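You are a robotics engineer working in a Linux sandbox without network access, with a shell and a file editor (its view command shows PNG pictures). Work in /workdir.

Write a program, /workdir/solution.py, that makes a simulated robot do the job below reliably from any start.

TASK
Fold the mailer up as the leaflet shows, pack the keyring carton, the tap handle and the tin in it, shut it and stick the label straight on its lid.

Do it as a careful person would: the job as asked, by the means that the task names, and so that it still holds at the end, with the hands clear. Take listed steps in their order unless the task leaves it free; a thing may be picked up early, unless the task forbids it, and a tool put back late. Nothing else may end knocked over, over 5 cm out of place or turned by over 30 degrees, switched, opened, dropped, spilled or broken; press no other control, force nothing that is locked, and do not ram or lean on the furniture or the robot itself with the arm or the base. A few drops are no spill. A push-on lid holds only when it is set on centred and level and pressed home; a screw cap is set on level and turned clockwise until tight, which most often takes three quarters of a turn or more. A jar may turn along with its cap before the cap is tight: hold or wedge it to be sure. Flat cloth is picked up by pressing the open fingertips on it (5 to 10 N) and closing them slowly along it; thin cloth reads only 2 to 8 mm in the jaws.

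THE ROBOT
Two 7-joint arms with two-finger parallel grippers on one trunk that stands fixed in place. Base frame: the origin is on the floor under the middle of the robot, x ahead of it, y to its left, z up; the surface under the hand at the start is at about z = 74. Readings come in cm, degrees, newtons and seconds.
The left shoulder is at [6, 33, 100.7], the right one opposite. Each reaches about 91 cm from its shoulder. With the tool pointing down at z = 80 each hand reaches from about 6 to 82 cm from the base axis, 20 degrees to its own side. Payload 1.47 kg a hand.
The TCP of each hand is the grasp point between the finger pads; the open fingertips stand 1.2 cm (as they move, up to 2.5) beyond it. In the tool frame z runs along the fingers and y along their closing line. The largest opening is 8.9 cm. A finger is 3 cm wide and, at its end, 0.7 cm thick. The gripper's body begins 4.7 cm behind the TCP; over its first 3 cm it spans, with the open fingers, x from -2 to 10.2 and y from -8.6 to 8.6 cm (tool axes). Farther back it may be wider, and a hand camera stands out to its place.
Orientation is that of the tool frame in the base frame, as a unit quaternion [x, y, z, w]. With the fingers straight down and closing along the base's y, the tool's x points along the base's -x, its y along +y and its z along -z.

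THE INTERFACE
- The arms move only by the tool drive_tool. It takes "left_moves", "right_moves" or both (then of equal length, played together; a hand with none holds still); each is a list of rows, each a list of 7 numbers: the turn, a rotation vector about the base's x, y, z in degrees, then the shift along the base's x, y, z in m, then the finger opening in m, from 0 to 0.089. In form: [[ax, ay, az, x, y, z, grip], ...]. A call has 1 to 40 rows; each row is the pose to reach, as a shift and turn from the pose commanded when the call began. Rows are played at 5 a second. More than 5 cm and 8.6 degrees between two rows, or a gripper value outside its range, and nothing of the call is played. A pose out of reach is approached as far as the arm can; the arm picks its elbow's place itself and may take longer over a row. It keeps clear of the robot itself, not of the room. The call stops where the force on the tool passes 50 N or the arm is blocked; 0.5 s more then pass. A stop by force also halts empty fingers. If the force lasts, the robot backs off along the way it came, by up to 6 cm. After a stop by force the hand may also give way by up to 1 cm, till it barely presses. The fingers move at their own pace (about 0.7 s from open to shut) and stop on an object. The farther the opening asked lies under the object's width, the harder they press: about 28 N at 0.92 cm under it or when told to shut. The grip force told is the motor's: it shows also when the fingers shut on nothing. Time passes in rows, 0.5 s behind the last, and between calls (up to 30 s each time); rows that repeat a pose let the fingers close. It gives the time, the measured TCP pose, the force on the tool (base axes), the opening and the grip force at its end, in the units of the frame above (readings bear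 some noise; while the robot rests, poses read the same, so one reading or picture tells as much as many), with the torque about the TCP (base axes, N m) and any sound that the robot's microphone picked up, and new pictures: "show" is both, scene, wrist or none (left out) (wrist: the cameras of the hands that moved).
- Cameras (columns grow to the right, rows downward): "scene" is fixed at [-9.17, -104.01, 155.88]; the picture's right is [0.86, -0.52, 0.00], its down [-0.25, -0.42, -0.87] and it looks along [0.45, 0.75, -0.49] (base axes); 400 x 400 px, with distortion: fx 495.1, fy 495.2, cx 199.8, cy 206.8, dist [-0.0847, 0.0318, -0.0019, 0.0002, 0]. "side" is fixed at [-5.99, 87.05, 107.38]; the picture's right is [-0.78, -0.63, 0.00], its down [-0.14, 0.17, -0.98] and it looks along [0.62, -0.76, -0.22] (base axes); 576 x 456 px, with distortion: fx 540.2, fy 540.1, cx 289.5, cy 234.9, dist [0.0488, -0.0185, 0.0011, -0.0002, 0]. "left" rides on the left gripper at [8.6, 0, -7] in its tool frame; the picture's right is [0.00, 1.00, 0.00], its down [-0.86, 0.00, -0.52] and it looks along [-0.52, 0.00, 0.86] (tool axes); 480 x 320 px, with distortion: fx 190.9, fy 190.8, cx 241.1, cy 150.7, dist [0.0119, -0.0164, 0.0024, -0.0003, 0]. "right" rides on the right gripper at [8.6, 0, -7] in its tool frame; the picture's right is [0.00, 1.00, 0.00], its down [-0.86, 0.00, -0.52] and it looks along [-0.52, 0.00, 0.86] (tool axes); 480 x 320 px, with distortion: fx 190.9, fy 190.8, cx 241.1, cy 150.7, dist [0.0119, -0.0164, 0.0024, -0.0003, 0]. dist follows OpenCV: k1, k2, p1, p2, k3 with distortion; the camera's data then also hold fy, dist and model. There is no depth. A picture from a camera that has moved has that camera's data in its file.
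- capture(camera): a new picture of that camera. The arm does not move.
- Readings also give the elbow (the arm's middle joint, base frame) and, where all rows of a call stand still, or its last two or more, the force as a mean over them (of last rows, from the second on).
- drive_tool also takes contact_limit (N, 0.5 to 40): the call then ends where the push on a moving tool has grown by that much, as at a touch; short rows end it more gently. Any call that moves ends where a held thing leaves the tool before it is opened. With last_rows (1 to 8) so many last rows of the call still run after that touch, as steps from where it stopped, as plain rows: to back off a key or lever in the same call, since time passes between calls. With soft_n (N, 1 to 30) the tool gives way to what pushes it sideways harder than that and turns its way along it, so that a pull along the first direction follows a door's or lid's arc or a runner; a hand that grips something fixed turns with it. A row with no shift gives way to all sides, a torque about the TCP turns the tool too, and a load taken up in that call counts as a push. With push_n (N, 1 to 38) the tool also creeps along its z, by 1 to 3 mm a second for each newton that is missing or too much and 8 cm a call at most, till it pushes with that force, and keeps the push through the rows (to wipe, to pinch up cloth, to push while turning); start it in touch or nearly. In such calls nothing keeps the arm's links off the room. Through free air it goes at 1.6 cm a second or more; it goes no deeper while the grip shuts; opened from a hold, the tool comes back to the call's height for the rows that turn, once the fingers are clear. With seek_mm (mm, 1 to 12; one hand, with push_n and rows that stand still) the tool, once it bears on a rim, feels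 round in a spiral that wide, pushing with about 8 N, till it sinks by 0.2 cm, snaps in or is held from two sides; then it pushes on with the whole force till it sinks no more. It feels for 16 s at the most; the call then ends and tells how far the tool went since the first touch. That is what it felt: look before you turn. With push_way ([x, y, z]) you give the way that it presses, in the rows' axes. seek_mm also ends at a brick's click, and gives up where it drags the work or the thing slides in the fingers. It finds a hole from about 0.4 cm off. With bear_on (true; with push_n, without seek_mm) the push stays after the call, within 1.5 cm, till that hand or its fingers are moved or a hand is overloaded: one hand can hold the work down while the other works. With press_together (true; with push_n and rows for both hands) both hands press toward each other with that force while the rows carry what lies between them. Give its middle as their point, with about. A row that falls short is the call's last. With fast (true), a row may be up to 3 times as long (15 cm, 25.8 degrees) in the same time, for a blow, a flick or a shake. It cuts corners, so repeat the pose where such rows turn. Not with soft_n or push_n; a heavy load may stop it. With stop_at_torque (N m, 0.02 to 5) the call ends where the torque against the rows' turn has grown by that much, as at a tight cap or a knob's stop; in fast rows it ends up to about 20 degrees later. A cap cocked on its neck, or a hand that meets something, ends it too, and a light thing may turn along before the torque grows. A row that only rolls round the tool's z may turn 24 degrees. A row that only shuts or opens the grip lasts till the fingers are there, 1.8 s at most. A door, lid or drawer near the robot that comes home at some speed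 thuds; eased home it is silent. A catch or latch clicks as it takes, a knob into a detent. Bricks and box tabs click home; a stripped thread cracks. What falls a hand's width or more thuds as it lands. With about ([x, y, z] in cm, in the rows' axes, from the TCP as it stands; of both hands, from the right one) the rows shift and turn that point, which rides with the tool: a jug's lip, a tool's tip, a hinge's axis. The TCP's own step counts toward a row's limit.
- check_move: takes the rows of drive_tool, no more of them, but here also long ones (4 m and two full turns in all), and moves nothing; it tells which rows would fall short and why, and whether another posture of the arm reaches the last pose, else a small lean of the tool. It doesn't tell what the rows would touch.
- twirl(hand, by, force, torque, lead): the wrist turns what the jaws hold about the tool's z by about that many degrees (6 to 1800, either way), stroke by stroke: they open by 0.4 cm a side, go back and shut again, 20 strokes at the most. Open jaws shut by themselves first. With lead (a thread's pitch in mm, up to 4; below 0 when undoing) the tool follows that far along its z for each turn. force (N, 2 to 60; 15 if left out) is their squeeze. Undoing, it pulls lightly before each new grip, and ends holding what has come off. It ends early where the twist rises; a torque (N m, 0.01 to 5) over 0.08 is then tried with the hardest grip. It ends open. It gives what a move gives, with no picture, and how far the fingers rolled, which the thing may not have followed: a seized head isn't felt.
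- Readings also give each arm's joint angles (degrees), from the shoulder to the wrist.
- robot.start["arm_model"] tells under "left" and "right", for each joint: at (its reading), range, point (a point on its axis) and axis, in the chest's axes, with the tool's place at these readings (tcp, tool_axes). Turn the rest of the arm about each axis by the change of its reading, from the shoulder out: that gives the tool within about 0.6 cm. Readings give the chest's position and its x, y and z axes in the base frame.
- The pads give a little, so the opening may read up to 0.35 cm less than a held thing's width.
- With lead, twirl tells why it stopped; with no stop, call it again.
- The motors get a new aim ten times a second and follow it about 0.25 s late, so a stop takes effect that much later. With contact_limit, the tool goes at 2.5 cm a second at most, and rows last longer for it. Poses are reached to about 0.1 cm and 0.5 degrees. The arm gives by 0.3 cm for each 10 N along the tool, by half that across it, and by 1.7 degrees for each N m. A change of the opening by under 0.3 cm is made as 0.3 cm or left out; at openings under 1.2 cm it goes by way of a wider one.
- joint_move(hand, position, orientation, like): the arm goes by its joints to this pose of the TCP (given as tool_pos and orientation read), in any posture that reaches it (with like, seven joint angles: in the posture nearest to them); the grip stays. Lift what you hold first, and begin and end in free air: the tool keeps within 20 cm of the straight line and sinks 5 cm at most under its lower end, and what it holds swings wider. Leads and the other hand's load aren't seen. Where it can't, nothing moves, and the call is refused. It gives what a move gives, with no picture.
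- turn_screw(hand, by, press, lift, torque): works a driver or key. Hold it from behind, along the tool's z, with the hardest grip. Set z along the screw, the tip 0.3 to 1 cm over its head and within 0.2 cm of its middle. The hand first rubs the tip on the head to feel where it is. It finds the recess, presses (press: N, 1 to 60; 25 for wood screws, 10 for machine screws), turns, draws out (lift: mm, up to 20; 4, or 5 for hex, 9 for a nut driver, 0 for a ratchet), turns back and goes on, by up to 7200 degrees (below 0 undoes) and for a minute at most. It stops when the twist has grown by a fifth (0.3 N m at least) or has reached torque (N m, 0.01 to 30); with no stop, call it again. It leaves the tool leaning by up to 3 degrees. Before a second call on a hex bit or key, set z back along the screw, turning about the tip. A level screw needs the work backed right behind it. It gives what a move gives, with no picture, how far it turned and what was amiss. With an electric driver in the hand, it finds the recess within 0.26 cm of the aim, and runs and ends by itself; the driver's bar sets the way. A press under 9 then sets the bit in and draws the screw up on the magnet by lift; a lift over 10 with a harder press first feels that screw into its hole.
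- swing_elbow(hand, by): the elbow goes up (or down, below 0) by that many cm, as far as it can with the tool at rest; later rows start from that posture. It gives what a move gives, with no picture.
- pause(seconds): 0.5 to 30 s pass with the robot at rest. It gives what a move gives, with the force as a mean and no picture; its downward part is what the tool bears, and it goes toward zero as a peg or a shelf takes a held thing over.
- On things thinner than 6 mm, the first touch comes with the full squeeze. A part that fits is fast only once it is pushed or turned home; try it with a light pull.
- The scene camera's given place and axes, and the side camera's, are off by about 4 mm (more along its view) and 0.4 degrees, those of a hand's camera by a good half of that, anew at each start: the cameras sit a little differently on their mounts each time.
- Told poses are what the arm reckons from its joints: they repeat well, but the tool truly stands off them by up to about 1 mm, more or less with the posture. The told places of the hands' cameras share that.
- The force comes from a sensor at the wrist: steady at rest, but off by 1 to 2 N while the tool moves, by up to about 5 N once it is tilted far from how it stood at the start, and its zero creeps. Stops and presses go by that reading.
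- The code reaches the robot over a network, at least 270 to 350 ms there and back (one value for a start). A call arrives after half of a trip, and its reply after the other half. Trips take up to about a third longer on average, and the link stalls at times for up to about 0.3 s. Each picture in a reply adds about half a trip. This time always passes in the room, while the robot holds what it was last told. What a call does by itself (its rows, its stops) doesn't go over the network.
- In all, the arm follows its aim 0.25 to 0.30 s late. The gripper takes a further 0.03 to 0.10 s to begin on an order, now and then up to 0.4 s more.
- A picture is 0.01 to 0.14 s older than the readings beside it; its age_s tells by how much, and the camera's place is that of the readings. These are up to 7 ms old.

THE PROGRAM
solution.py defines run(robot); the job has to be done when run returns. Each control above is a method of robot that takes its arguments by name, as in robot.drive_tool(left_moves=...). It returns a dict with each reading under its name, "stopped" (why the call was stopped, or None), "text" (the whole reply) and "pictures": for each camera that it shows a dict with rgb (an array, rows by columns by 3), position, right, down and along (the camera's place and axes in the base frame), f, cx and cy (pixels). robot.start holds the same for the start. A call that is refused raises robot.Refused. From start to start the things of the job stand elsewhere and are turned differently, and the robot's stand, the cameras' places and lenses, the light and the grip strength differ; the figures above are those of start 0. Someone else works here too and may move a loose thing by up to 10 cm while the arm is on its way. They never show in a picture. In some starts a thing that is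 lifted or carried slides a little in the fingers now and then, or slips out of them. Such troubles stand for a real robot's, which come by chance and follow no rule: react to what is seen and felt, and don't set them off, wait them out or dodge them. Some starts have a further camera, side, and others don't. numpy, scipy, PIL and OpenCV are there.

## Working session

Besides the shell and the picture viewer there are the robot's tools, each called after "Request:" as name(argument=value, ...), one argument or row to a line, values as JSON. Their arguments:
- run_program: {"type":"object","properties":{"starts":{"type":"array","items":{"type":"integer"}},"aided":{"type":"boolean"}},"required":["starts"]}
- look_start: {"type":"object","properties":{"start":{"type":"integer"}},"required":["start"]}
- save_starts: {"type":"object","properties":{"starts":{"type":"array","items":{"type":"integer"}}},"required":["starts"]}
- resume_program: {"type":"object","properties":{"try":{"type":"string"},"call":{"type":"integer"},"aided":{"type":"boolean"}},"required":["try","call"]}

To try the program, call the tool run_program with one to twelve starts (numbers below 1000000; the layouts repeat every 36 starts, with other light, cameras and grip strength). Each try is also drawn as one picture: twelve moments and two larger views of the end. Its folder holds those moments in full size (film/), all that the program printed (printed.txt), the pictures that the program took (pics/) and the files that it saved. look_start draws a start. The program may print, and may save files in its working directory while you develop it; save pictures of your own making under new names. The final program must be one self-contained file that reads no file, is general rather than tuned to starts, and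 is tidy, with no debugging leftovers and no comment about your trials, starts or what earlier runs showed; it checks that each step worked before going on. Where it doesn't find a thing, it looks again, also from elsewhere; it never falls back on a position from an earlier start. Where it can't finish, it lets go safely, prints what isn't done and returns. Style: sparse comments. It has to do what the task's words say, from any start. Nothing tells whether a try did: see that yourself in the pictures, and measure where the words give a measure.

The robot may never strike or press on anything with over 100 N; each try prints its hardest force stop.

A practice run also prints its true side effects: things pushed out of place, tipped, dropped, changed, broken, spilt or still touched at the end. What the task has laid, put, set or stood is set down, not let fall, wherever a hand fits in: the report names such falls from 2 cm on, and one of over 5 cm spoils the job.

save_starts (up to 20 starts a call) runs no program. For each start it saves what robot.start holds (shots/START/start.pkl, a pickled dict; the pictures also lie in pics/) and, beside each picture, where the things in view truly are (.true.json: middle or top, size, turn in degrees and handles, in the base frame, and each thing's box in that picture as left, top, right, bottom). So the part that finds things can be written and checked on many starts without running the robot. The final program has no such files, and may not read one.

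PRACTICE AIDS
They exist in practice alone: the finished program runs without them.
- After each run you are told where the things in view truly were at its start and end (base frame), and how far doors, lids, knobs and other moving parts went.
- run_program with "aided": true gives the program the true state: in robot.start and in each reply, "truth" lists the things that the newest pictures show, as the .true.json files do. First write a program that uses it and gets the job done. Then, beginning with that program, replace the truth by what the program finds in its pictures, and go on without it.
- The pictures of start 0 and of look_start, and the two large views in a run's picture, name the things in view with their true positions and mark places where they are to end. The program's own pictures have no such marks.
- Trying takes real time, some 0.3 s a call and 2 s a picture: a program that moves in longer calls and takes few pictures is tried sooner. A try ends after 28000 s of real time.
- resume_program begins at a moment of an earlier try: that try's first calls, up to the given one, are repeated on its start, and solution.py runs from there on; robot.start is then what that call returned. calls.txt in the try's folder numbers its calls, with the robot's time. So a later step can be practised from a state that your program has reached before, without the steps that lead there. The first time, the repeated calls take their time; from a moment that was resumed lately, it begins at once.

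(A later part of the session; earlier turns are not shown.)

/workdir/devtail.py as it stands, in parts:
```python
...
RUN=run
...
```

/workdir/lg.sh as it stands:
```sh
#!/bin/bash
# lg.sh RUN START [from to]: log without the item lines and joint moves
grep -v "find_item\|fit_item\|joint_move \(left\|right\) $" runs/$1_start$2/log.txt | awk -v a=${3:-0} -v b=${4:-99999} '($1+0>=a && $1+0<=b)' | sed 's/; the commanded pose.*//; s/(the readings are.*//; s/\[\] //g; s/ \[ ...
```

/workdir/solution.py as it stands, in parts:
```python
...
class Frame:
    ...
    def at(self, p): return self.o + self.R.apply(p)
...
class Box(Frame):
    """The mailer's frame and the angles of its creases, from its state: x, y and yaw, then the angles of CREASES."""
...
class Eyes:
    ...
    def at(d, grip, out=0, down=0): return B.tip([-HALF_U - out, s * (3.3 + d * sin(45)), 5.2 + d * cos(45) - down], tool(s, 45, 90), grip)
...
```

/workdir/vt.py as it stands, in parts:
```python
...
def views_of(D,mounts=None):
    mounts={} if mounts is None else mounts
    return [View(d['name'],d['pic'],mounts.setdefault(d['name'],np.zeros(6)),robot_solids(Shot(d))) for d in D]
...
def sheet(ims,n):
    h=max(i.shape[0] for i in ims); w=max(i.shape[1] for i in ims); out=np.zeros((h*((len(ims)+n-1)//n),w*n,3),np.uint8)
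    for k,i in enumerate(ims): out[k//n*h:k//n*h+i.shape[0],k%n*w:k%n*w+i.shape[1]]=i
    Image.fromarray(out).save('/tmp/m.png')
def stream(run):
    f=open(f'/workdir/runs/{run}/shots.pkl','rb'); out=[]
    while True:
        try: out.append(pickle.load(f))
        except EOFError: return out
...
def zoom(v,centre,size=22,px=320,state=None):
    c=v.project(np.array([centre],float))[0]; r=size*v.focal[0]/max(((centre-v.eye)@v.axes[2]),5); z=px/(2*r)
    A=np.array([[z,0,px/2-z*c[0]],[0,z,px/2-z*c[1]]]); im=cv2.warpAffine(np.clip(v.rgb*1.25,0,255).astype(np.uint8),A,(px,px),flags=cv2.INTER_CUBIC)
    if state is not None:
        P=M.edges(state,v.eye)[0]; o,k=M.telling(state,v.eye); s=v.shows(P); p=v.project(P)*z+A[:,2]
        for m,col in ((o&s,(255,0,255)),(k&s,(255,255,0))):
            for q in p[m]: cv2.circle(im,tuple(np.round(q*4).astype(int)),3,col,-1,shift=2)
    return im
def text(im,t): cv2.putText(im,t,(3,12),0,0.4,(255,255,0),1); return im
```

```bash
cd /workdir && for s in 1 3 7 14 21 24 30; do echo "== $s"; W=170 ./lg.sh 060 $s 700 1500 | grep -E "tuck_flap|LOOK.*TF|back_up" | head -9; done; cat vt.py | head -60
```

```text
== 1
850 LOOK @42.2,-3.5,-1 q0.90 L=2 TF=122(44)
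862 LOOK @42.2,-3.6,-1 q0.94 L=0? TF=122(44)
876   back_up L 1,0,0
890   tuck_flap R 0,0,0 -1,0,2 [L16 TF122] [L15 TF122]
897 LOOK @41.9,-3.6,-0 q0.95 L=2? TF=69
912   back_up L 0,0,0
925   tuck_flap R 0,0,0 0,0,0
932 LOOK @41.7,-3.7,-0 q0.95 L=2? TF=69
946   back_up L 0,0,0
== 3
815 LOOK @50.8,6.8,1 q0.86 err 0.1,0.0,1.2 L=6(2) TF=119(49)
828 LOOK @50.8,6.8,0 q0.88 L=5? TF=121(49)
843   back_up L 0,0,0
854   tuck_flap R 0,-1,-1 0,0,0 [L-1 TF59] [L-1 TF59]
861 LOOK @50.6,6.8,1 q0.91 L=-2? TF=58
873   back_up L 0,0,0
884   tuck_flap R 0,0,1 0,0,-1
891 LOOK @50.5,6.7,1 q0.92 L=-2? TF=60
905   back_up L 0,0,0
== 7
877 LOOK @50.6,8.5,3 q0.80 L=1 TF=123(45)
890 LOOK @50.7,8.5,3 q0.89 L=1? TF=120(45)
906   back_up L 0,-1,1
918   tuck_flap R 0,0,0 0,0,0 [TF60] [TF60]
924 LOOK @50.6,8.5,3 q0.90 L=1? TF=60
937   back_up L -1,-1,1
949   tuck_flap R 0,0,0 0,0,-1
956 LOOK @50.5,8.5,3 q0.90 L=1? TF=62
969   back_up L -1,-1,1
== 14
1157 LOOK @45.7,-5.6,356 q0.84 L=2 TF=122(44)
1170 LOOK @45.8,-5.6,355 q0.90 L=-1? TF=121(44)
1191   back_up L 0,1,0
1205   tuck_flap R 0,0,0 -1,1,2 [L16 TF122] [L16 TF122]
1218 LOOK @45.7,-5.6,356 q0.91 L=2? TF=71
1236   back_up L 0,1,0
1248   tuck_flap R 0,0,0 -1,0,0
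1256 LOOK @45.5,-5.6,356 q0.91 L=2? TF=72
1270   back_up L 0,1,0
== 21
966 LOOK @49.9,10.8,0 q0.90 L=-1 TF=123(44)
979 LOOK @49.8,10.7,0 q0.94 L=-2? TF=122(44)
995   back_up L -1,0,0
1012   tuck_flap R 0,0,-1 -1,0,3 [L20 TF122] [L19 TF122] 0,-3,9 [L18 TF104] [L18 TF104]
1019 LOOK @49.7,10.8,0 q0.94 L=5? TF=67
1032   back_up L 0,0,0
1045   tuck_flap R 0,0,0 0,0,0 [TF74] [TF74]
1052 LOOK @49.5,10.8,1 q0.94 L=5? TF=68
1064   back_up L 0,0,0
== 24
792 LOOK @46.8,0.9,4 q0.87 err 0.1,0.2,0.5 L=6(2) TF=118(48)
804 LOOK @46.6,0.8,4 q0.90 L=4? TF=121(48)
824   back_up L 0,0,0
835   tuck_flap R 0,0,0 0,0,0 [L-1 TF57] [L-1 TF57]
848 LOOK @46.3,0.8,5 q0.70 L=-4? TF=40(57)
868   back_up L 0,0,0
880   tuck_flap R 0,0,0 0,0,0 [L4] [L4]
893 LOOK @46.0,0.7,6 q0.93 L=-1? TF=61
909   back_up L 0,0,0
== 30
812 LOOK @47.3,2.8,-0 q0.88 L=3 TF=122(45)
824 LOOK @47.2,2.7,-1 q0.91 L=0? TF=121(45)
844   back_up L 0,1,0
856   tuck_flap R 0,0,1 0,0,0 [TF59] [TF59]
869 LOOK @47.0,2.7,0 q0.91 L=1? TF=60
888   back_up L 0,1,0
900   tuck_flap R 0,0,0 0,0,0
912 LOOK @46.9,2.6,1 q0.91 L=1? TF=61
930   back_up L 0,1,0
import sys,pickle,time,json,glob
sys.path.insert(0,'/workdir/src')
from d_eyes import *
from b_arms import *
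from PIL import Image
np.set_printoptions(precision=2,suppress=True,linewidth=170)
ST0=pickle.load(open('/workdir/shots/0/start.pkl','rb'))
class Shot(Arms):
    def __init__(A,d):
        A.d=d; A.chains={s:Chain(s,ST0['arm_model'][HAND[s]],ST0['chest position']) for s in HAND}
    def pose(A,s): return A.d['pose'][s][0],Rot.from_quat(A.d['pose'][s][1])
    def opening(A,s): return A.d['pose'][s][2]
    def joints(A,s): return np.reshape(A.d['q'][s],(1,7))
def views_of(D,mounts=None):
    mounts={} if mounts is None else mounts
    return [View(d['name'],d['pic'],mounts.setdefault(d['name'],np.zeros(6)),robot_solids(Shot(d))) for d in D]
def start_shots(s):
    r=pickle.load(open(f'/workdir/shots/{s}/start.pkl','rb'))
    return [dict(name=n,pic=p,q={s:r[h+'_joint angles'] for s,h in HAND.items()},pose={s:(np.array(r[h+'_tool_pos']),r[h+'_orientation'],r[h+'_opening']) for s,h in HAND.items()}) for n,p in r['pictures'].items()]
M=Mailer()
def draw(v,state=None,z=2,crop=None):
    im=np.clip(v.rgb,0,255).astype(np.uint8); im[v.robot<900]=im[v.robot<900]*0.7+[60,0,0]
    im=cv2.resize(im,None,fx=z,fy=z,interpolation=cv2.INTER_CUBIC)
    if state is not None:
        P=M.edges(state,v.eye)[0]; o,c=M.telling(state,v.eye); k=v.shows(P); px=(v.project(P)+0.5)*z-0.5
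        for m,col in ((o&k,(255,0,255)),(c&k,(255,255,0))):
            for p in px[m]: cv2.circle(im,tuple(np.round(p*4).astype(int)),4,col,-1,shift=2)
    return im
def sheet(ims,n):
    h=max(i.shape[0] for i in ims); w=max(i.shape[1] for i in ims); out=np.zeros((h*((len(ims)+n-1)//n),w*n,3),np.uint8)
    for k,i in enumerate(ims): out[k//n*h:k//n*h+i.shape[0],k%n*w:k%n*w+i.shape[1]]=i
    Image.fromarray(out).save('/tmp/m.png')
def stream(run):
    f=open(f'/workdir/runs/{run}/shots.pkl','rb'); out=[]
    while True:
        try: out.append(pickle.load(f))
        except EOFError: return out
def looks(run):
    out,D=[],[]
    for d in stream(run):
        if isinstance(d,dict): D.append(d)
        else: out.append((D,*d[1:])); D=[]
    return out
def zoom(v,centre,size=22,px=320,state=None):
    c=v.project(np.array([centre],float))[0]; r=size*v.focal[0]/max(((centre-v.eye)@v.axes[2]),5); z=px/(2*r)
    A=np.array([[z,0,px/2-z*c[0]],[0,z,px/2-z*c[1]]]); im=cv2.warpAffine(np.clip(v.rgb*1.25,0,255).astype(np.uint8),A,(px,px),flags=cv2.INTER_CUBIC)
    if state is not None:
        P=M.edges(state,v.eye)[0]; o,k=M.telling(state,v.eye); s=v.shows(P); p=v.project(P)*z+A[:,2]
        for m,col in ((o&s,(255,0,255)),(k&s,(255,255,0))):
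            for q in p[m]: cv2.circle(im,tuple(np.round(q*4).astype(int)),3,col,-1,shift=2)
    return im
def text(im,t): cv2.putText(im,t,(3,12),0,0.4,(255,255,0),1); return im
```

```bash
cd /workdir && cat src/c_mailer.py; sed -n 1,60p src/a_core.py
```

```text
from a_core import *


def mirrored(half): return half + [(u, -v) for u, v in half[::-1]]


def make_panels():
    """name: (parent, point on the crease, outward direction, outline), all as the blank lies flat."""
    panels = {
        'base': (None, None, None, mirrored([(-5.15, 9.33), (5.15, 9.33)])),
        'front': ('base', (-5.15, 0), (-1, 0), mirrored([(-5.15, 9), (-11.98, 9), (-11.98, 1), (-11.25, 0.7), (-10.98, 0.01)])),
        'back': ('base', (5.15, 0), (1, 0), mirrored([(5.15, 9), (11.98, 9)])),
        'lid': ('back', (11.98, 0), (1, 0), mirrored([(11.98, 8.22), (21.92, 8.22)])),
        'flap': ('lid', (21.92, 0), (1, 0), mirrored([(21.92, 7.8), (26.2, 7.8), (27.47, 7.27), (28, 6)]))}
    for s in HAND:
        def add(name, parent, v, outline):
            panels[name, s] = parent, (0, s * v), (0, s), [(a, s * b) for a, b in outline]
        add('outer', 'base', 9.33, [(-5.15, 9.33), (5.15, 9.33), (5.15, 16.12), (-5.15, 16.12)])
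        add('top', ('outer', s), 16.12, [(-4.8, 16.12), (4.8, 16.12), (4.8, 16.82), (-4.8, 16.82)])
        add('inner', ('top', s), 16.82, [(-4.8, 16.82), (4.8, 16.82), (4.5, 23.4), (-4.5, 23.4)])
        for name, e in (('front', -1), ('back', 1)):
            add(name + ' ear', name, 9, [(e * 5.5, 9), (e * 11.65, 9), (e * 11.65, 11.2), (e * 10.3, 13.6), (e * 5.5, 13.6)])
        add('wing', 'lid', 8.22, [(12.1, 8.22), (21, 8.22), (19, 14.1), (16.3, 14.1), (15, 12.7), (13.5, 11)])
    return panels


PANELS = make_panels()
CREASES = list(PANELS)[1:]
SLOT = {name: 3 + k for k, name in enumerate(CREASES)}
WALLS = ['front', 'back'] + [(name, s) for name in ('outer', 'top', 'inner', 'front ear', 'back ear') for s in HAND]
BLANK = [panel[3] for panel in PANELS.values()]


class Box(Frame):
    """The mailer's frame and the angles of its creases, from its state: x, y and yaw, then the angles of CREASES."""

    def __init__(self, state):
        super().__init__(state[:2], state[2])
        self.angles = dict(zip(CREASES, state[3:]))


class Plan:
    """A raster of a level area: cell (i, j) lies at corner + (i, j) * cell."""

    def __init__(self, corner, size, cell):
        self.corner, self.cell = np.array(corner, float), cell
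        self.shape = tuple(int(n / cell) + 1 for n in size)

    def points(self, z):
        grid = np.moveaxis(np.indices(self.shape), 0, -1) * self.cell + self.corner
        return np.dstack([grid, np.full(self.shape, z)])

    def paint(self, outlines):
        raster = np.zeros(self.shape, np.uint8)
        for k, outline in enumerate(outlines):
            corners = (np.array(outline)[:, 1::-1] - self.corner[::-1]) / self.cell
            cv2.fillPoly(raster, [np.round(16 * corners).astype(np.int32)], k + 1, shift=4)
        return raster

    def gaps(self, outlines):
        """The distance of each cell from the outlines; below zero inside them."""
        return self.distances(self.paint(outlines) > 0)

    def distances(self, cells):
        out, within = (np.minimum(cv2.distanceTransform(part.astype(np.uint8), cv2.DIST_L2, 5), 1e3) for part in (~cells, cells))
        return self.cell * (out - within)

    def index(self, points):
        index = np.clip((points[..., :2] - self.corner) / self.cell + 0.5, 0, np.array(self.shape) - 1).astype(int)
        return index[..., 0], index[..., 1]

    def read(self, raster, points): return raster[self.index(points)]

    def marked(self, points):
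        cells = np.zeros(self.shape, bool)
        cells[self.index(points)] = True
        return cells


def rim(outline, spacing):
    """Points along an outline, and the outward direction at each."""
    corners = np.array(outline, float)
    sides = np.roll(corners, -1, 0) - corners
    sense = np.sign(np.sum(corners[:, 0] * sides[:, 1] - corners[:, 1] * sides[:, 0]))
    rows = [[*(a + d * (k + 0.5) / n), *(sense * d[::-1] * [1, -1] / norm(d))]
            for a, d, n in zip(corners, sides, np.round(norm(sides) / spacing).astype(int)) for k in range(n)]
    return np.hsplit(np.reshape(rows, (-1, 4)), 2)


def rectangle(u0, u1, v0, v1): return [(u0, v0), (u1, v0), (u1, v1), (u0, v1)]


SHEET = Plan((-13, -25), (42, 50), 0.05)
OWNER = SHEET.paint(BLANK)


class Mailer:
    """The mailer's shape in a given state."""

    def __init__(self):
        rims = [rim(outline, 0.8) for outline in BLANK]
        self.panel = np.concatenate([np.full(len(points), k) for k, (points, _) in enumerate(rims)])
        self.flat, self.outward = (np.concatenate(part) for part in zip(*rims))
        self.cut = SHEET.read(OWNER, self.flat + 0.17 * self.outward) == 0
        self.rings = [np.linspace(outline, np.roll(outline, -1, 0), 4, False, axis=1).reshape(-1, 2) for outline in BLANK]

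    def places(self, state):
        """For each panel, the turn and shift that take the flat blank's middle plane to where it stands."""
        places = {'base': (rz(state[2]).as_matrix(), np.array([*state[:2], TABLE + CARD / 2]))}
        axes = np.cross([(*PANELS[name][2], 0) for name in CREASES], UP)
        for name, turn in zip(CREASES, Rot.from_rotvec(axes * np.radians(state[3:])[:, None]).as_matrix()):
            (M, t), point = places[PANELS[name][0]], np.array([*PANELS[name][1], 0.0])
            places[name] = M @ turn, t + M @ (point - turn @ point)
        return [np.array(part) for part in zip(*places.values())]

    def faces(self, state):
        return [t + ring @ M[:, :2].T for M, t, ring in zip(*self.places(state), self.rings)]

    def edges(self, state, eye):
        """Points on the edges of the faces turned to the eye, with the directions along and off the edge."""
        M, t = (part[self.panel] for part in self.places(state))
        points, outward, face = t + np.einsum('nij,nj->ni', M[..., :2], self.flat), np.einsum('nij,nj->ni', M[..., :2], self.outward), M[..., 2]
        side = np.sign(np.sum((eye - points) * face, 1))[:, None]
        return points + side * face * CARD / 2, np.cross(face, outward), outward

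    def depths(self, state, eye, points):
        """Where the sight lines through the points meet each panel, as parts of the way to the point."""
        M, t = self.places(state)
        start, way = np.einsum('ki,kij->kj', eye - t, M), np.einsum('ni,kij->nkj', points - eye, M)
        part = (np.sign(start[:, 2]) * CARD / 2 - start[:, 2]) / np.where(way[..., 2] == 0, 1e-9, way[..., 2])
        met = SHEET.read(OWNER, start + part[..., None] * way) == np.arange(1, len(M) + 1)
        return np.where(met & (part > 0), part, np.inf)

    def telling(self, state, eye):
        """Which edge points end a green face, as seen from the eye: on the outline, and on brown cuts within it."""
        points, along, outward = self.edges(state, eye)
        sight = (points - eye) / norm(points - eye)[:, None]
        across = np.cross(along, sight)
        broad = np.sum(across * outward, 1)
        across *= (np.sign(broad) / np.maximum(norm(across), 1e-6))[:, None]
        seen = self.depths(state, eye, points - 0.2 * outward).min(1) > 1 - 0.15 / norm(points - eye)
        beyond = self.depths(state, eye, points + 0.45 * across).min(1)
        seen &= (np.abs(broad) > 0.2) & (beyond > 1 - 0.5 / norm(points - eye))
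        outline = seen & np.isinf(beyond)
        return outline, seen & ~outline & self.cut & (np.sum(sight * outward, 1) < -0.45)
"""Folds a cardboard mailer, packs three things in it, shuts it and labels it.

Lengths are in cm and angles in degrees. The mailer's frame has its origin under the middle of the base,
u toward the lid, v to the left and h up. s is 1 for the left hand or side and -1 for the right.
"""
import re
from collections import Counter
from dataclasses import dataclass
from functools import partial

import cv2
import numpy as np
from scipy.spatial.transform import Rotation as Rot

TABLE = 74.0
HAND = {1: 'left', -1: 'right'}
SHOULDER = {1: np.array([6, 33]), -1: np.array([6, -33])}
DOWN = Rot.from_quat([0, 1, 0, 0])
UP = np.array([0, 0, 1.0])
CARD = 0.27
HALF_U, HALF_V, EAR_V, WALL = 5.15, 9.33, 9.0, 6.83
OUTER, TOP, INNER, LID, FLAP = 6.79, 0.7, 6.58, 9.94, 6.08


class Trouble(Exception):
    """A move went wrong; the step may be tried again."""


class Unfinished(Exception):
    """The job can't go on."""


def rx(d): return Rot.from_euler('x', d, degrees=True)
def ry(d): return Rot.from_euler('y', d, degrees=True)
def rz(d): return Rot.from_euler('z', d, degrees=True)
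def cos(d): return np.cos(np.radians(d))
def sin(d): return np.sin(np.radians(d))
def ray(d): return np.array([cos(d), sin(d)])
def bearing(d): return np.degrees(np.arctan2(d[1], d[0]))
def norm(d): return np.linalg.norm(d, axis=-1)
def wrap(d, period=360): return (d + period / 2) % period - period / 2
def ramp(x, x0, x1, y0, y1): return float(np.interp(x, [x0, x1], [y0, y1]))
def not_within(x, low, high): return x < low or x > high


def tool(s, lean=0, roll=0, pitch=0):
    """Hand s leans to its own side and (pitch) to the robot; roll 0 has the camera in front, 90 inward."""
    return ry(-pitch) * rx(-s * lean) * rz(s * roll) * DOWN


def tip_length(grip):
    return float(np.interp(grip, [0, 3, 6, 7.5, 8.9], [2.45, 2.47, 2.08, 1.72, 1.2]))


class Frame:
    def __init__(self, origin, yaw, z=TABLE):
        self.o = np.array([origin[0], origin[1], z], float)
        self.yaw = yaw
        self.R = rz(yaw)
```

```bash
cd /workdir && cat > t11.py <<'E'
from vt import *
run=sys.argv[1]; t0,t1=float(sys.argv[2]),float(sys.argv[3])
D=[d for d in stream(run) if isinstance(d,dict) and t0<=d['clock']<=t1]
ims=[]
for d in D[:12]:
    v=views_of([d])[0]; B=Box(d['state'])
    ims.append(text(zoom(v,B.at([-1,0,13]),size=float(sys.argv[4]) if len(sys.argv)>4 else 14,px=380),f"{d['name']} {d['clock']:.0f} {d['tag']}"))
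sheet(ims,4)
E
python3 t11.py 060_start0 860 912; grep -n "def tuck" -A32 runs/042/solution.py | head -80; cat runs/041/solution.py | tail -50
```

```text
grep: runs/042/solution.py: No such file or directory
cat: runs/041/solution.py: No such file or directory
```

View /tmp/m.png

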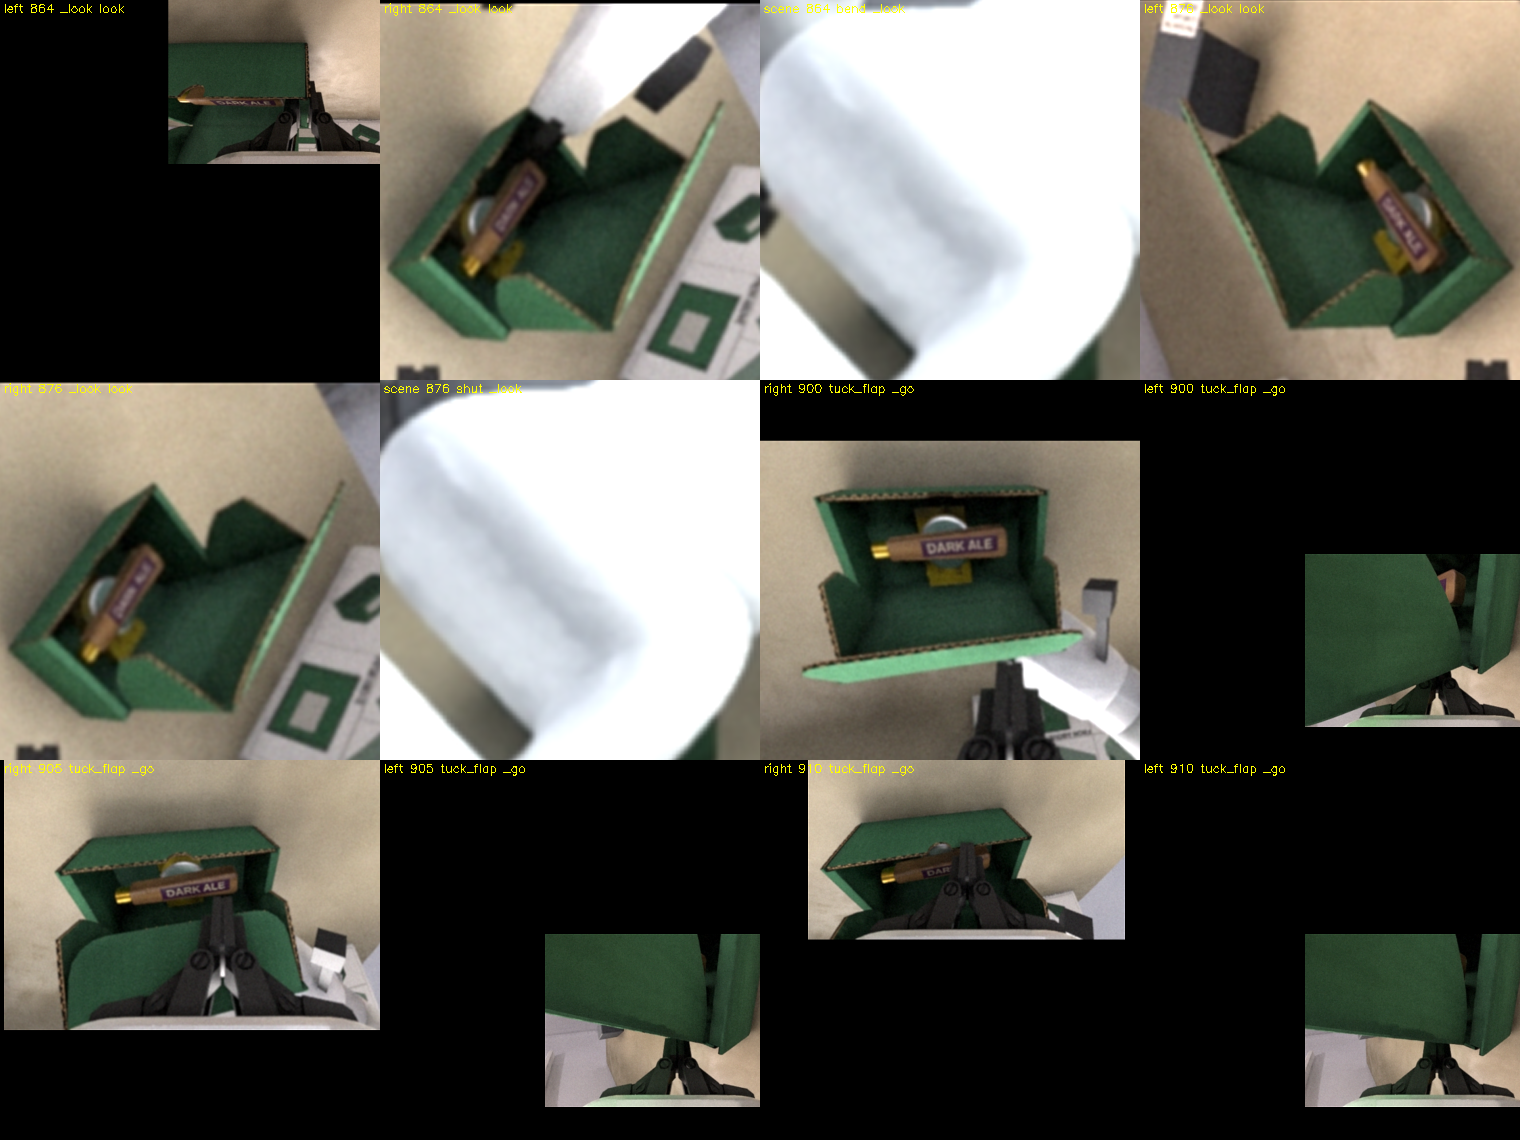

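```bash
cd /workdir && ls runs | tr '\n' ' ' | cut -c1-1500; echo; ls runs/041_start0 runs/042_start0; tail -45 runs/041_start0/solution.py; cat runs/041_start0/printed.txt | cut -c1-200 | tail -30
```

```text
003_start0 004_start24 005_start25 006_start25 007_start25 008_start25 009_start25 010_start24 011_start24 012_start24 013_start0 013_start1 013_start22 013_start25 014_start0 014_start25 014_start36 014_start61 014_start72 014_start97 015_start25 015_start61 015_start97 016_start0 017_start0 017_start108 017_start36 017_start72 018_start0 019_start0 019_start108 019_start36 019_start72 020_start0 021_start0 021_start36 022_start0 022_start36 023_start0 023_start36 024_start0 025_start0 026_start0 027_start0 028_start0 029_start0 030_start0 031_start0 032_start0 033_start0 034_start0 035_start0 036_start0 037_start0 038_start0 039_start0 040_start0 041_start0 042_start0 043_start0 044_start0 045_start0 046_start0 047_start0 047_start13 047_start3 047_start9 048_start0 048_start1 048_start14 048_start24 048_start3 049_start0 049_start1 049_start14 049_start24 049_start3 050_start36 050_start39 050_start45 050_start60 050_start71 051_start132 051_start168 051_start24 051_start60 051_start96 052_start71 053_start60 054_start71 055_start60 056_start60 057_start60 058_start60 059_start10 059_start11 059_start12 059_start15 059_start16 059_start18 059_start2 059_start4 059_start5 059_start6 059_start7 059_start8 060_start0 060_start1 060_start14 060_start16 060_start17 060_start21 060_start24 060_start3 060_start30 060_start35 060_start7 060_start9 

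runs/041_start0:
calls.txt
film
film.png
joints.jsonl
pics
printed.txt
solution.py

runs/042_start0:
calls.txt
film
film.png
joints.jsonl
pics
printed.txt
solution.py
import sys; sys.path.insert(0,'/workdir')
from fold import *
def run(robot):
    J=Job(robot); A=J.arms; B=J.box
    J.backstop(1); J.locate()
    J.shut(-1); J.clear(1)
    robot.pause(seconds=20); J.note('end','side','scene')
464 backstop L-0,-0,-1 R0,-0,0 BW=90 FW=90 LFE=90 LIW=87 LLW=95 LOW=90 LWT=92 L=7 RLW=97 RWT=93 TF=43 @43.1,-0.5,-10,t0
473 flap touched L-0,-0,-0 R-1,1,2 RIW=86 TF=53 
477 lid 30 L2,-0,1 R-4,0,5 L=24 TF=115 @43.4,-0.5,-11,t0
479 lid 52 L8,-2,-0 R-10,1,5 L=46 @43.6,-0.5,-10,t1
483 lid 62 L7,-1,-1 R-6,-2,10 L=56 @43.7,-0.6,-9,t0
487 B off L-0,0,-1 R0,-0,0 L=30 TF=68 @43.3,-0.6,-8,t0
495 lid 90 L14,2,-0 R-15,-3,4 BW=88 L=75 TF=115 @44.1,-0.6,-2,t4
498 lid free L-0,-0,-1 R-0,-0,0 L=41 TF=69 @42.2,-0.5,-4,t0
500 end L-1,-1,-1 R-0,-0,0  
```

```bash
cd /workdir
for s in 0 1 7 17 ; do echo "== $s"; W=150 ./lg.sh 060 $s 0 400 | grep -v "Trouble: stopped\|label" | awk '/hold_base/{exit} {print}' | sed 's/the force on the tool passed its limit//' ; done
```

```text
== 0
11 BLANK [41.7, -0.3, 350.2] err [-0.2, 0.1, 0.0]
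11 GOAL [45.0, 9.0, 0.0] 1 edge 25.75
11 DRAG tap handle [53.5, 40.5]
18 DRAG tap handle [53.5, 40.5]
33   slide L 0,0,0 -2,0,6 -2,0,5 0,0,0
37 DRAG keyring carton [65.5, 36.0]
40 DRAG keyring carton [65.5, 36.0]
59   slide L 0,0,0 -1,1,4 -2,0,7 1,0,0
84   slide L 0,0,0 -6,3,18 -7,4,22
88   slide R 0,0,0 -5,-5,16 -8,-7,25
88   STOP stopped in row 2 (right hand):  at 50 N 
98 BLANK [42.3, 0.0, 350.6] err [-0.2, -0.1, 0.1]
119   slide L 0,0,0 -7,3,21 -7,3,21
123   slide R 0,0,0 -6,-5,19 -8,-6,23
123   STOP stopped in row 5 (right hand):  at 50 N 
135 BLANK [44.2, 4.6, 355.1] err [-0.3, 0.0, 0.1]
156   slide L 0,0,0 -6,3,19 -8,4,23
159   slide R 0,0,0 -7,-4,19 -8,-6,23
159   STOP stopped in row 4 (right hand):  at 50 N 
170 BLANK [45.3, 7.4, -2.0] err [-0.3, -0.1, 0.0]
178 BLANK [45.6, 7.4, -2.0] err [0.0, -0.0, 0.1]
== 1
11 BLANK [46.4, -10.5, 0.7] err [-0.1, 0.0, 0.7]
11 GOAL [41.0, -4.5, -5.0] 1 edge 30.75
11 DRAG tin [41.5, 30.0]
18 DRAG tin [41.5, 30.0]
33   slide L 0,0,0 -3,1,8 -1,0,6 0,0,0
60   slide L 0,0,0 -4,3,13 -7,6,24
68   slide R -1,0,0 -8,-2,19 -8,-2,20
69   slide L 0,0,0
71   slide R 0,0,0
78 BLANK [40.9, -3.9, -2.9] err [-0.0, 0.1, 0.2]
85 BLANK [40.8, -3.9, -3.0] err [-0.1, 0.1, 0.1]
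== 7
12 BLANK [53.6, -7.4, 6.7] err [0.1, -0.1, 0.2]
22 GOAL [48.0, 7.5, 0.0] 1 edge 41.0
22 DRAG tin [59.5, 34.5]
26 DRAG tin [59.5, 34.5]
42   slide L 0,0,0 -1,0,5 -2,1,7 0,0,-1
46 DRAG tap handle [46.0, 45.0]
48 DRAG tap handle [46.0, 45.0]
71   slide L 0,0,0 -1,1,5 -2,1,7 0,0,0
101   slide L 0,0,0 -4,3,13 -7,5,22
105   slide R 0,0,0 -7,-2,16 -10,-2,22
105   STOP stopped in row 6 (right hand):  at 50 N 
117 BLANK [52.1, -0.6, 5.3] err [0.1, -0.2, 0.1]
139   slide L 0,0,0 -4,2,16 -6,4,22
146   slide R 0,0,0 -7,-3,17 -9,-3,21
148   slide L 0,0,0
149   slide R 0,0,0
157 BLANK [47.9, 8.9, 0.5] err [0.1, -0.1, -0.5]
165 BLANK [48.0, 8.8, 0.5] err [0.1, -0.2, 0.2]
== 17
16 BLANK [59.8, 11.7, 220.5] err [-0.0, 0.1, 0.5]
16 GOAL [44.0, 19.5, -5.0] 1 edge 36.0
16 DRAG tin [61.0, 45.0]
23 DRAG tin [61.0, 45.0]
39   slide L 0,0,0 1,-1,4 2,-1,7 0,0,0
42 DRAG tap handle [50.5, 52.5]
45 DRAG tap handle [49.0, 52.5]
62   slide L 0,0,0 1,-1,5 1,-1,6 0,0,0
89   slide L 0,0,0 2,-5,15 4,-8,22
92   slide R 0,0,0 8,0,15 12,0,23
92   STOP stopped in row 8 (right hand):  at 50 N 
105 BLANK [53.6, 16.3, 227.1] err [0.1, 0.1, -0.1]
129   slide L 0,0,0 3,-6,16 3,-7,22
133   slide R 0,0,0 9,0,17 11,0,21
133   STOP stopped in row 9 (right hand):  at 50 N 
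145 BLANK [50.6, 20.1, 245.8] err [0.2, 0.0, -0.2]
168   slide L 0,0,0 2,-6,17 2,-7,22
176   slide R 0,0,0 8,-2,18 9,-2,20
177   slide L 0,0,0
179   slide R -1,0,0
187 BLANK [49.4, 20.8, 273.5] err [0.2, 0.1, -0.1]
210   slide L 0,0,0 -1,-6,17 -1,-7,22
214   slide R 0,0,0 6,-5,18 8,-7,21
214   STOP stopped in row 2 (right hand):  at 50 N 
226 BLANK [49.5, 20.3, 273.1] err [0.2, 0.1, -0.0]
247   slide L 0,0,0 -1,-7,18 -1,-8,20
251   slide R 0,0,0 5,-4,18 8,-6,22
251   STOP stopped in row 2 (right hand):  at 50 N 
263 BLANK [49.3, 19.7, 272.7] err [0.2, 0.1, -0.0]
284   slide L 0,-1,0 -1,-6,17 -1,-8,22
288   slide R 0,0,0 7,-4,19 8,-5,21
288   STOP stopped in row 6 (right hand):  at 50 N 
304 BLANK [47.9, 19.9, 284.6] err [0.2, 0.0, 0.0]
330   slide L 0,0,0 -3,-6,18 -4,-8,22
333   slide R 0,0,0 5,-6,16 6,-7,22
333   STOP stopped in row 2 (left hand):  at 50 N 
345 BLANK [48.1, 19.7, 284.5] err [0.2, 0.0, -0.2]
367   slide L 0,0,0 -2,-6,17 -3,-9,24
371   slide R 0,0,0 5,-5,18 6,-6,20
371   STOP stopped in row 5 (left hand):  at 50 N 
383 BLANK [47.9, 19.3, 291.8] err [0.2, 0.1, 0.2]
383 DRAG keyring carton [64.0, 55.5]
```

```bash
cd /workdir && cat src/f_layout.py
```

```text
from e_moves import *


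ROOM, ABOUT = Plan((10, -70), (100, 140), 0.5), Plan((-35, -55), (90, 110), 0.5)
PIVOT = 3.5


def carried(points, poses):
    """The points of a thing at each of the poses (x, y, yaw)."""
    c, s = cos(poses[..., 2:]), sin(poses[..., 2:])
    u, v = np.array(points, float).T
    return np.stack([poses[..., :1] + c * u - s * v, poses[..., 1:2] + s * u + c * v], -1)


def seen_from(poses, points):
    """The points in the frames of the poses."""
    c, s = cos(poses[..., 2:]), sin(poses[..., 2:])
    x, y = points[:, 0] - poses[..., :1], points[:, 1] - poses[..., 1:2]
    return np.stack([c * x + s * y, c * y - s * x], -1)


def lack(value, least): return np.maximum(least - value, 0)
def grid(*axes): return np.stack(np.meshgrid(*axes, indexing='ij'), -1).reshape(-1, len(axes)).astype(float)


class Layout:
    """Plans where the blank is folded, how it gets there and where the items wait meanwhile."""

    def __init__(self, arms, edge, label, leaflet):
        self.edge, self.leaflet = edge, leaflet
        self.fixed = np.minimum(ROOM.gaps([placed(FEEDER, label)]), leaflet)
        self.feeder = np.concatenate([placed(rim(outline, 1.5)[0], label) for outline in (FEEDER, LABEL)])
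        points = np.concatenate([rim(outline, 2)[0] for outline in BLANK])
        self.blank = points[ABOUT.read(ABOUT.gaps(BLANK), points) > -1.2]
        self.tall, self.low = {}, {}
        for lead in HAND:
            points = self.hand_points(arms, lead)
            self.tall[lead] = ABOUT.distances(ABOUT.marked(points[points[:, 2] < LABEL_Z + 0.5]))
            self.low[lead] = np.minimum(ABOUT.distances(ABOUT.marked(points[points[:, 2] < TABLE + 2.6])),
                                        ABOUT.gaps(BLANK + [rectangle(-5, 15, -22, 22)]))

    def hand_points(self, arms, lead):
        """Where the hands pass while folding, if the hand lead raises the back wall."""
        stages = [(lift_front, lead), (lift_back, lead), (fold_back, lead)]
        stages += [(stage, s) for s in HAND for stage in (hold_side, fold_back_ear, fold_front_ear, lift_side)]
        points = []
        for stage, s in stages:
            for p, R, grip in rehearse(arms, Box(np.zeros(3 + len(CREASES))), s, [stage]):
                for part in hand_solids(grip):
                    points.append(p + R.apply(np.linspace(part[:, None], part[None], 4).reshape(-1, 3)))
        return np.concatenate(points)

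    def work_place(self, now, items):
        """The pose (x, y, yaw) for the folding, and the hand that is to raise the back wall."""
        poses = np.r_[[now], grid(range(40, 55), np.arange(-9, 25, 1.5), range(-25, 26, 5))]
        x, y, yaw = poses[:, 0], poses[:, 1], wrap(poses[:, 2])
        rests = carried(mirrored([(-5.15, 9.33), (-4.3, 19.5), (-2.7, 25.5)]), poses)[..., 0].min(1)
        faults = lack(rests, self.edge + 1.5) + lack(ROOM.read(self.fixed, carried(self.blank, poses)).min(1), 1.5)
        faults += lack(x, 40) + lack(54, x) + 0.3 * lack(25, np.abs(yaw))
        usual = 0.1 * np.abs(x - 45) + 0.01 * (y - 2) ** 2 + 0.004 * yaw ** 2 + 1.5 * (np.arange(len(poses)) > 0)
        costs = []
        for lead in HAND:
            front = carried([(-13.5, 2 * lead), (-13.5, 6 * lead)], poses)[..., 0] - self.edge
            own = 0.5 * np.minimum(lack(front.min(1), 2.5), lack(-2.5, front.max(1)))
            own += lack(65.3, norm(carried([(21.2, 9.9 * lead)], poses)[:, 0] - SHOULDER[lead]))
            own += lack(ABOUT.read(self.tall[lead], seen_from(poses, self.feeder)).min(1), 1.5)
            crowded = sum(ABOUT.read(self.low[lead], seen_from(poses, self.outline(item, F))).min(1) < 1.5 for item, F in items.items())
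            costs.append(4 * (faults + own) + usual + 0.7 * crowded)
        side, best = np.unravel_index(np.argmin(costs), np.shape(costs))
        return poses[best], list(HAND)[side]

    def outline(self, item, F): return placed(rim(item.outline, 0.7)[0], F)

    def route(self, now, goal, items):
        """The blank's poses on its way: to a free spot, round there, and on to the goal; as poses of the pivot."""
        start, end = (np.r_[carried([(PIVOT, 0)], pose)[0], pose[2]] for pose in (now, goal))
        short, routes = wrap(end[2] - start[2]), []
        for turn in (short, short - np.copysign(360, short))[:1 + (abs(short) > 60)]:
            end = np.r_[end[:2], start[2] + turn]
            routes.append(np.linspace(start, end, 37))
            for spot in grid(range(42, 72, 3), range(-15, 28, 3)):
                for early, late in ((0, 1), (1, 1), (0, 0)):
                    a, b = np.r_[spot, start[2] + early * turn], np.r_[spot, start[2] + late * turn]
                    legs = (start, a, b, end) if early != late else (start, (start + a) / 2, a, end)
                    routes.append(np.r_[[start], np.concatenate([np.linspace(p, q, 13)[1:] for p, q in zip(legs, legs[1:])])])
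        routes = np.array(routes)
        points, steps = carried(self.blank - [PIVOT, 0], routes), norm(np.diff(routes, axis=1) * [1, 1, 0.25])
        faults = lack(ROOM.read(self.fixed, points).min(2), 2) ** 2 + lack(routes[..., 0], self.edge + 6)
        faults += lack(76, np.maximum(*(norm(routes[..., :2] - shoulder) for shoulder in SHOULDER.values())))
        crowded = sum(ROOM.read(ROOM.gaps([placed(item.outline, F)]), points).min((1, 2)) < 1 for item, F in items.items())
        return routes[np.argmin((faults[:, 1:] * steps).sum(1) * 3 + steps.sum(1) + 8 * crowded)]

    def next_drag(self, now, goal, lead, route, items):
        """(item, spot) of the next item to be drawn out of the way or nearer to the left arm, or None."""
        def blank(poses): return ROOM.gaps([placed(outline, Frame(pose[:2], pose[2])) for pose in poses for outline in BLANK])
        swept = blank([np.r_[carried([(-PIVOT, 0)], pose)[0], pose[2]] for pose in route])
        taken = np.minimum(swept, ABOUT.read(self.low[lead], seen_from(goal[None], ROOM.points(0)[..., :2].reshape(-1, 2))).reshape(ROOM.shape))
        spots, moves, lying = grid(np.arange(28, 70, 1.5), np.arange(12, 56, 1.5)), [], blank([now])
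        for item, F in items.items():
            others = ROOM.gaps([placed(other.outline, G) for other, G in items.items() if other is not item])
            shape = self.outline(item, F) - F.o[:2]

            def faults(at, spare):
                points = at[..., None, :] + shape
                return (lack(ROOM.read(taken, points).min(-1), 1 + spare) + lack(ROOM.read(others, points).min(-1), 2.3 + spare)
                        + lack(ROOM.read(self.leaflet, at), 8 + spare) + lack(64 - 2 * spare, norm(at - SHOULDER[1])))
            need = faults(F.o[:2], 0)
            gaps = ROOM.read(np.minimum(others, lying), np.linspace(F.o[:2], spots, 16)[..., None, :] + shape).min(2)
            left = faults(spots, 1.2) + lack(spots[:, 0] + shape[:, 0].min(), self.edge + 2) * 3 + 3 * lack(gaps.min(0), min(gaps[0, 0] - 0.4, 1))
            best = np.argmin(left + 0.03 * norm(spots - F.o[:2]))
            moves.append((need, left[best], F.o[1], item, spots[best]))
        wanted = [move for move in moves if move[0] > 0.3]
        clean = [move for move in wanted if move[1] < 0.3] or [move for move in wanted if move[1] < move[0] - 0.5]
        return max(clean, key=lambda move: move[2])[3:] if clean else None
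```

```bash
cd /workdir && f(){ W=170 ./lg.sh 060 $1 $2 $3 | grep -v "Trouble: stopped\|label\|  slide" | sed 's/the force on the tool passed its limit//'; }; echo == 16; f 16 0 450; echo == 9; f 9 440 1000 | grep -v hold_; echo == 17;  f 17 700 1000 | grep -v hold_ | head -40
```

```text
== 16
12 BLANK [50.3, 0.1, 42.9] err [0.1, -0.1, 0.1]
12 GOAL [40.0, 15.0, 5.0] 1 edge 31.0
12 DRAG tin [46.0, 48.0]
18 DRAG tin [46.0, 48.0]
39 DRAG keyring carton [65.5, 51.0]
42 DRAG keyring carton [64.0, 54.0]
112 BLANK [39.7, 16.4, 7.7] err [0.2, -0.2, -0.3]
141   STOP stopped in row 3 (left hand):  at 50 N 
153 BLANK [40.0, 16.1, 6.5] err [0.2, -0.2, 0.5]
164 BLANK [39.8, 16.3, 6.5] err [-0.0, 0.0, 0.1]
176   hold_base R 0,0,0 0,-1,10 -2,-7,24
176 LOOK @39.8,16.5,6 q0.99
205   lift_front L 0,0,0 0,0,0 -9,1,3 -8,-2,-1 -5,-2,-2 -6,-2,-2 -3,1,-1 0,0,0
208 LOOK @40.4,16.7,7 q0.97 FW=32
238   lift_back L 0,0,0 0,1,2 2,1,3 0,0,0 0,0,0 3,1,0 0,0,0 0,0,0
241 LOOK @40.3,16.7,7 q0.97 BW=-1
271   lift_back L 0,0,0 -2,1,7 6,2,3 6,2,0 3,3,0 6,3,0 2,0,0 0,0,0
273 LOOK @40.2,16.7,8 q0.97 BW=25
288   hold_side L 0,0,0 -2,0,27g7.3 0,0,25
293 LOOK @40.2,16.7,8 q0.95
303   hold_side R 0,0,0 -2,0,4
303   STOP stopped in row 2 (right hand): the arm was blocked (forearm on something outside)
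307   hold_side R -1,-1,2
313 LOOK @40.3,16.7,8 q0.55 err -0.5,-0.1,0.3 tilt 26 BW=-2? LBE=3 RBE=2?
327   hold_base R 0,0,0 -1,-3,11 -3,-7,24
327 LOOK @40.3,16.9,7 q0.68 BW=-2(24)
327   OVERRIDE [4]
363   lift_back L 0,0,0 -2,1,4 2,1,4 0,0,0 2,5,1 7,6,2 1,1,0 0,0,0
366 LOOK @40.4,17.0,6 q0.96 BW=28
379   hold_side L 0,0,0 -2,0,24 -3,0,24
379   STOP stopped in row 4 (right hand): the held thing left the tool
387 LOOK @40.4,16.9,6 q0.95
398   hold_side R 0,0,0 -2,-1,5
398   STOP stopped in row 2 (right hand): the arm was blocked (forearm on something outside)
402   hold_side R -1,-1,2
408 LOOK @40.4,16.9,6 q0.98 BW=28? LBE=1 RBE=1
420   hold_side R 0,0,0 -1,-1,6
420   STOP stopped in row 2 (right hand): the arm was blocked (forearm on something outside)
422   hold_side R -2,-1,3
426 LOOK @40.5,17.0,6 q0.98 BW=28? LBE=1 RBE=1
438   hold_side R 0,0,0 -1,-3,10
438   STOP stopped in row 2 (right hand): the arm was blocked (forearm on something outside)
441   hold_side R -1,0,2
445 LOOK @40.6,17.1,7 q0.97 BW=28? LBE=1 RBE=1
== 9
449   lift_front L 0,0,0 0,0,0 -9,1,2 -7,-1,0 -5,-1,-2 -7,-1,-2 -3,0,-2 0,1,0
451 LOOK @52.0,16.6,5 q0.97 FW=32
483   lift_back L 0,0,0 1,0,1 2,1,3 0,0,0 0,0,0 3,1,-1 0,0,0 0,0,0
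485 LOOK @51.9,16.6,5 q0.97 BW=-3
522   lift_back L 0,0,0 -1,0,4 7,2,3 6,2,0 2,3,0 7,2,-1 2,1,0 0,0,0
525 LOOK @51.8,16.6,6 q0.97 BW=23
537   STOP stopped in row 3 (right hand): the held thing left the tool
544 LOOK @51.8,16.5,6 q0.97 L=8(1)
566 LOOK @51.8,16.5,6 q0.97 L=9(1)
596   fold_back L 0,-1,1 0,1,22 0,0,0
599 LOOK @51.8,16.5,6 q0.88 BW=93 L=2 LBE=-25? RBE=-27(-31)
618   fold_back_ear L 0,-1,0 0,1,0 0,0,0
622 LOOK @51.9,16.5,6 q0.94 BW=76 LBE=88?
641 LOOK @52.0,16.6,6 q0.87
661   fold_back_ear R 0,0,0 0,-1,0 0,0,0
669 LOOK @52.1,16.7,6 q0.87 BW=74 RBE=86?
692   square_back R 3,-1,0 0,0,0
695 LOOK @52.0,16.6,6 q0.90 BW=94
715   fold_front R -1,1,3 0,0,0
718 LOOK @52.2,16.6,6 q0.86 FW=74
736 LOOK @52.5,16.8,6 q0.85 err 0.2,0.2,-0.1 FW=87
753   fold_front_ear R 0,0,0 1,0,0 0,0,0
755 LOOK @52.5,16.8,6 q0.81 err 0.1,0.2,-0.9 RFE=89
790   lift_side R 0,0,0 0,-1,3 -1,-8,6 0,-7,1 0,-5,0 1,-5,1 1,-2,1 0,-2,1 0,-1,0
798   roll_side R 0,0,1 1,0,1 -1,0,1 1,1,2
798   STOP stopped in row 8 (right hand): the held thing left the tool
812   close_side R 0,-1,-3 1,1,0 -1,-3,3g1.0 0,0,0
818   seat_side R 0,0,0 -5,-4,17* -1,0,1
820 LOOK @52.9,16.9,6 q0.83 err 0.3,0.2,-0.7 BW=92(88)
838 LOOK @53.1,16.8,7 q0.80 FW=88
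855   fold_front_ear L 0,1,-1 1,1,0 0,1,-1
857 LOOK @53.1,16.7,7 q0.78 err 0.2,0.0,1.0 LFE=92(88)
890   lift_side L 2,0,4 0,1,2g3.9 -3,6,5g3.9 -1,4,-1g3.9 -3,1,-1 -2,0,-1 -1,0,-5 -1,0,-5 -1,0,-5
900   roll_side L -2,0,-5 -1,0,-5 -1,0,-5 -1,0,-5
904 Trouble: the side is not between the fingers
906   close_side L -2,0,-5 -2,0,-5 -1,3,-5g0.3
917 LOOK @53.0,16.9,7 q0.94 LOW=-1? LWT=1 LIW=1
930 LOOK @53.1,16.9,7 q0.79 FW=89
959   lift_side L -1,-1,-1 -3,2,13g3.9 -3,8,10g3.9 -1,6,4 -1,2,0 -2,1,0 0,1,-4 0,1,-4 0,1,-4
970   roll_side L 0,1,-4 0,1,-4 0,1,-4 0,1,-4
974 Trouble: the side is not between the fingers
975   close_side L 0,1,-4 0,1,-4 1,5,-4g0.3
987 LOOK @53.2,17.0,7 q0.94 LOW=-1? LWT=1 LIW=1
== 17
707 LOOK @45.6,20.3,352 q0.89 BW=80 RBE=86?
722   square_back R 1,0,0 0,0,0
724 LOOK @45.7,20.3,352 q0.92 BW=93
750   fold_front R -2,1,2 -1,0,0
753 LOOK @46.0,20.3,353 q0.80 err -0.3,0.1,-0.1 FW=71
770 LOOK @45.9,20.4,352 q0.74 FW=89
787   fold_front_ear R 0,0,0 3,0,0 0,0,0
789 LOOK @46.1,20.5,352 q0.74 RFE=86(92)
814   lift_side R 0,0,0 -1,-2,7 -1,-7,6 0,-6,2 0,-5,0 0,-4,0 0,-2,0 1,-2,1 1,-1,0
814   STOP stopped in row 8 (left hand):  at 50 N 
818   roll_side R 0,-1,0
827 LOOK @47.1,22.9,352 q0.90 ROW=16? RWT=8(18) RIW=8(1)
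839 LOOK @47.1,23.0,351 q0.73 FW=89
869   lift_side R 0,0,0 -1,-2,5 0,-2,4 1,-1,0 1,-1,0 0,-1,0 0,-1,0 0,0,0 0,-1,0
880   roll_side R 1,-1,0 0,0,2 0,0,1 1,3,8
888   close_side R -2,-2,46g4.9 2,14,36g4.7 0,5,0g0.9 0,-1,0
893   seat_side R 0,-1,1 -1,3,18 0,-1,0
896 LOOK @47.2,23.4,351 q0.33/0.73 err -0.0,0.3,0.4 BW=75 ROW=48? RWT=42? RIW=53(70) cpu6
896   OVERRIDE [15]
917   right_side R 0,0,0 0,-3,0 0,-3,0
925   close_side R 0,-3,2 2,-1,1 1,-1,0g0.9 0,0,-1
930   seat_side R 0,0,0 0,2,19 1,0,0
933 LOOK @47.3,23.4,352 q0.70 ROW=37? RWT=52? RIW=49?
952   right_side R 0,-1,0 0,-1,-1 0,-1,0
959   close_side R 1,0,0 1,0,1 1,-2,0g0.9 0,-1,0
964   seat_side R 0,-1,0 2,3,19 1,-1,-1
966 LOOK @47.4,23.4,351 q0.72 ROW=42? RWT=50? RIW=51?
```

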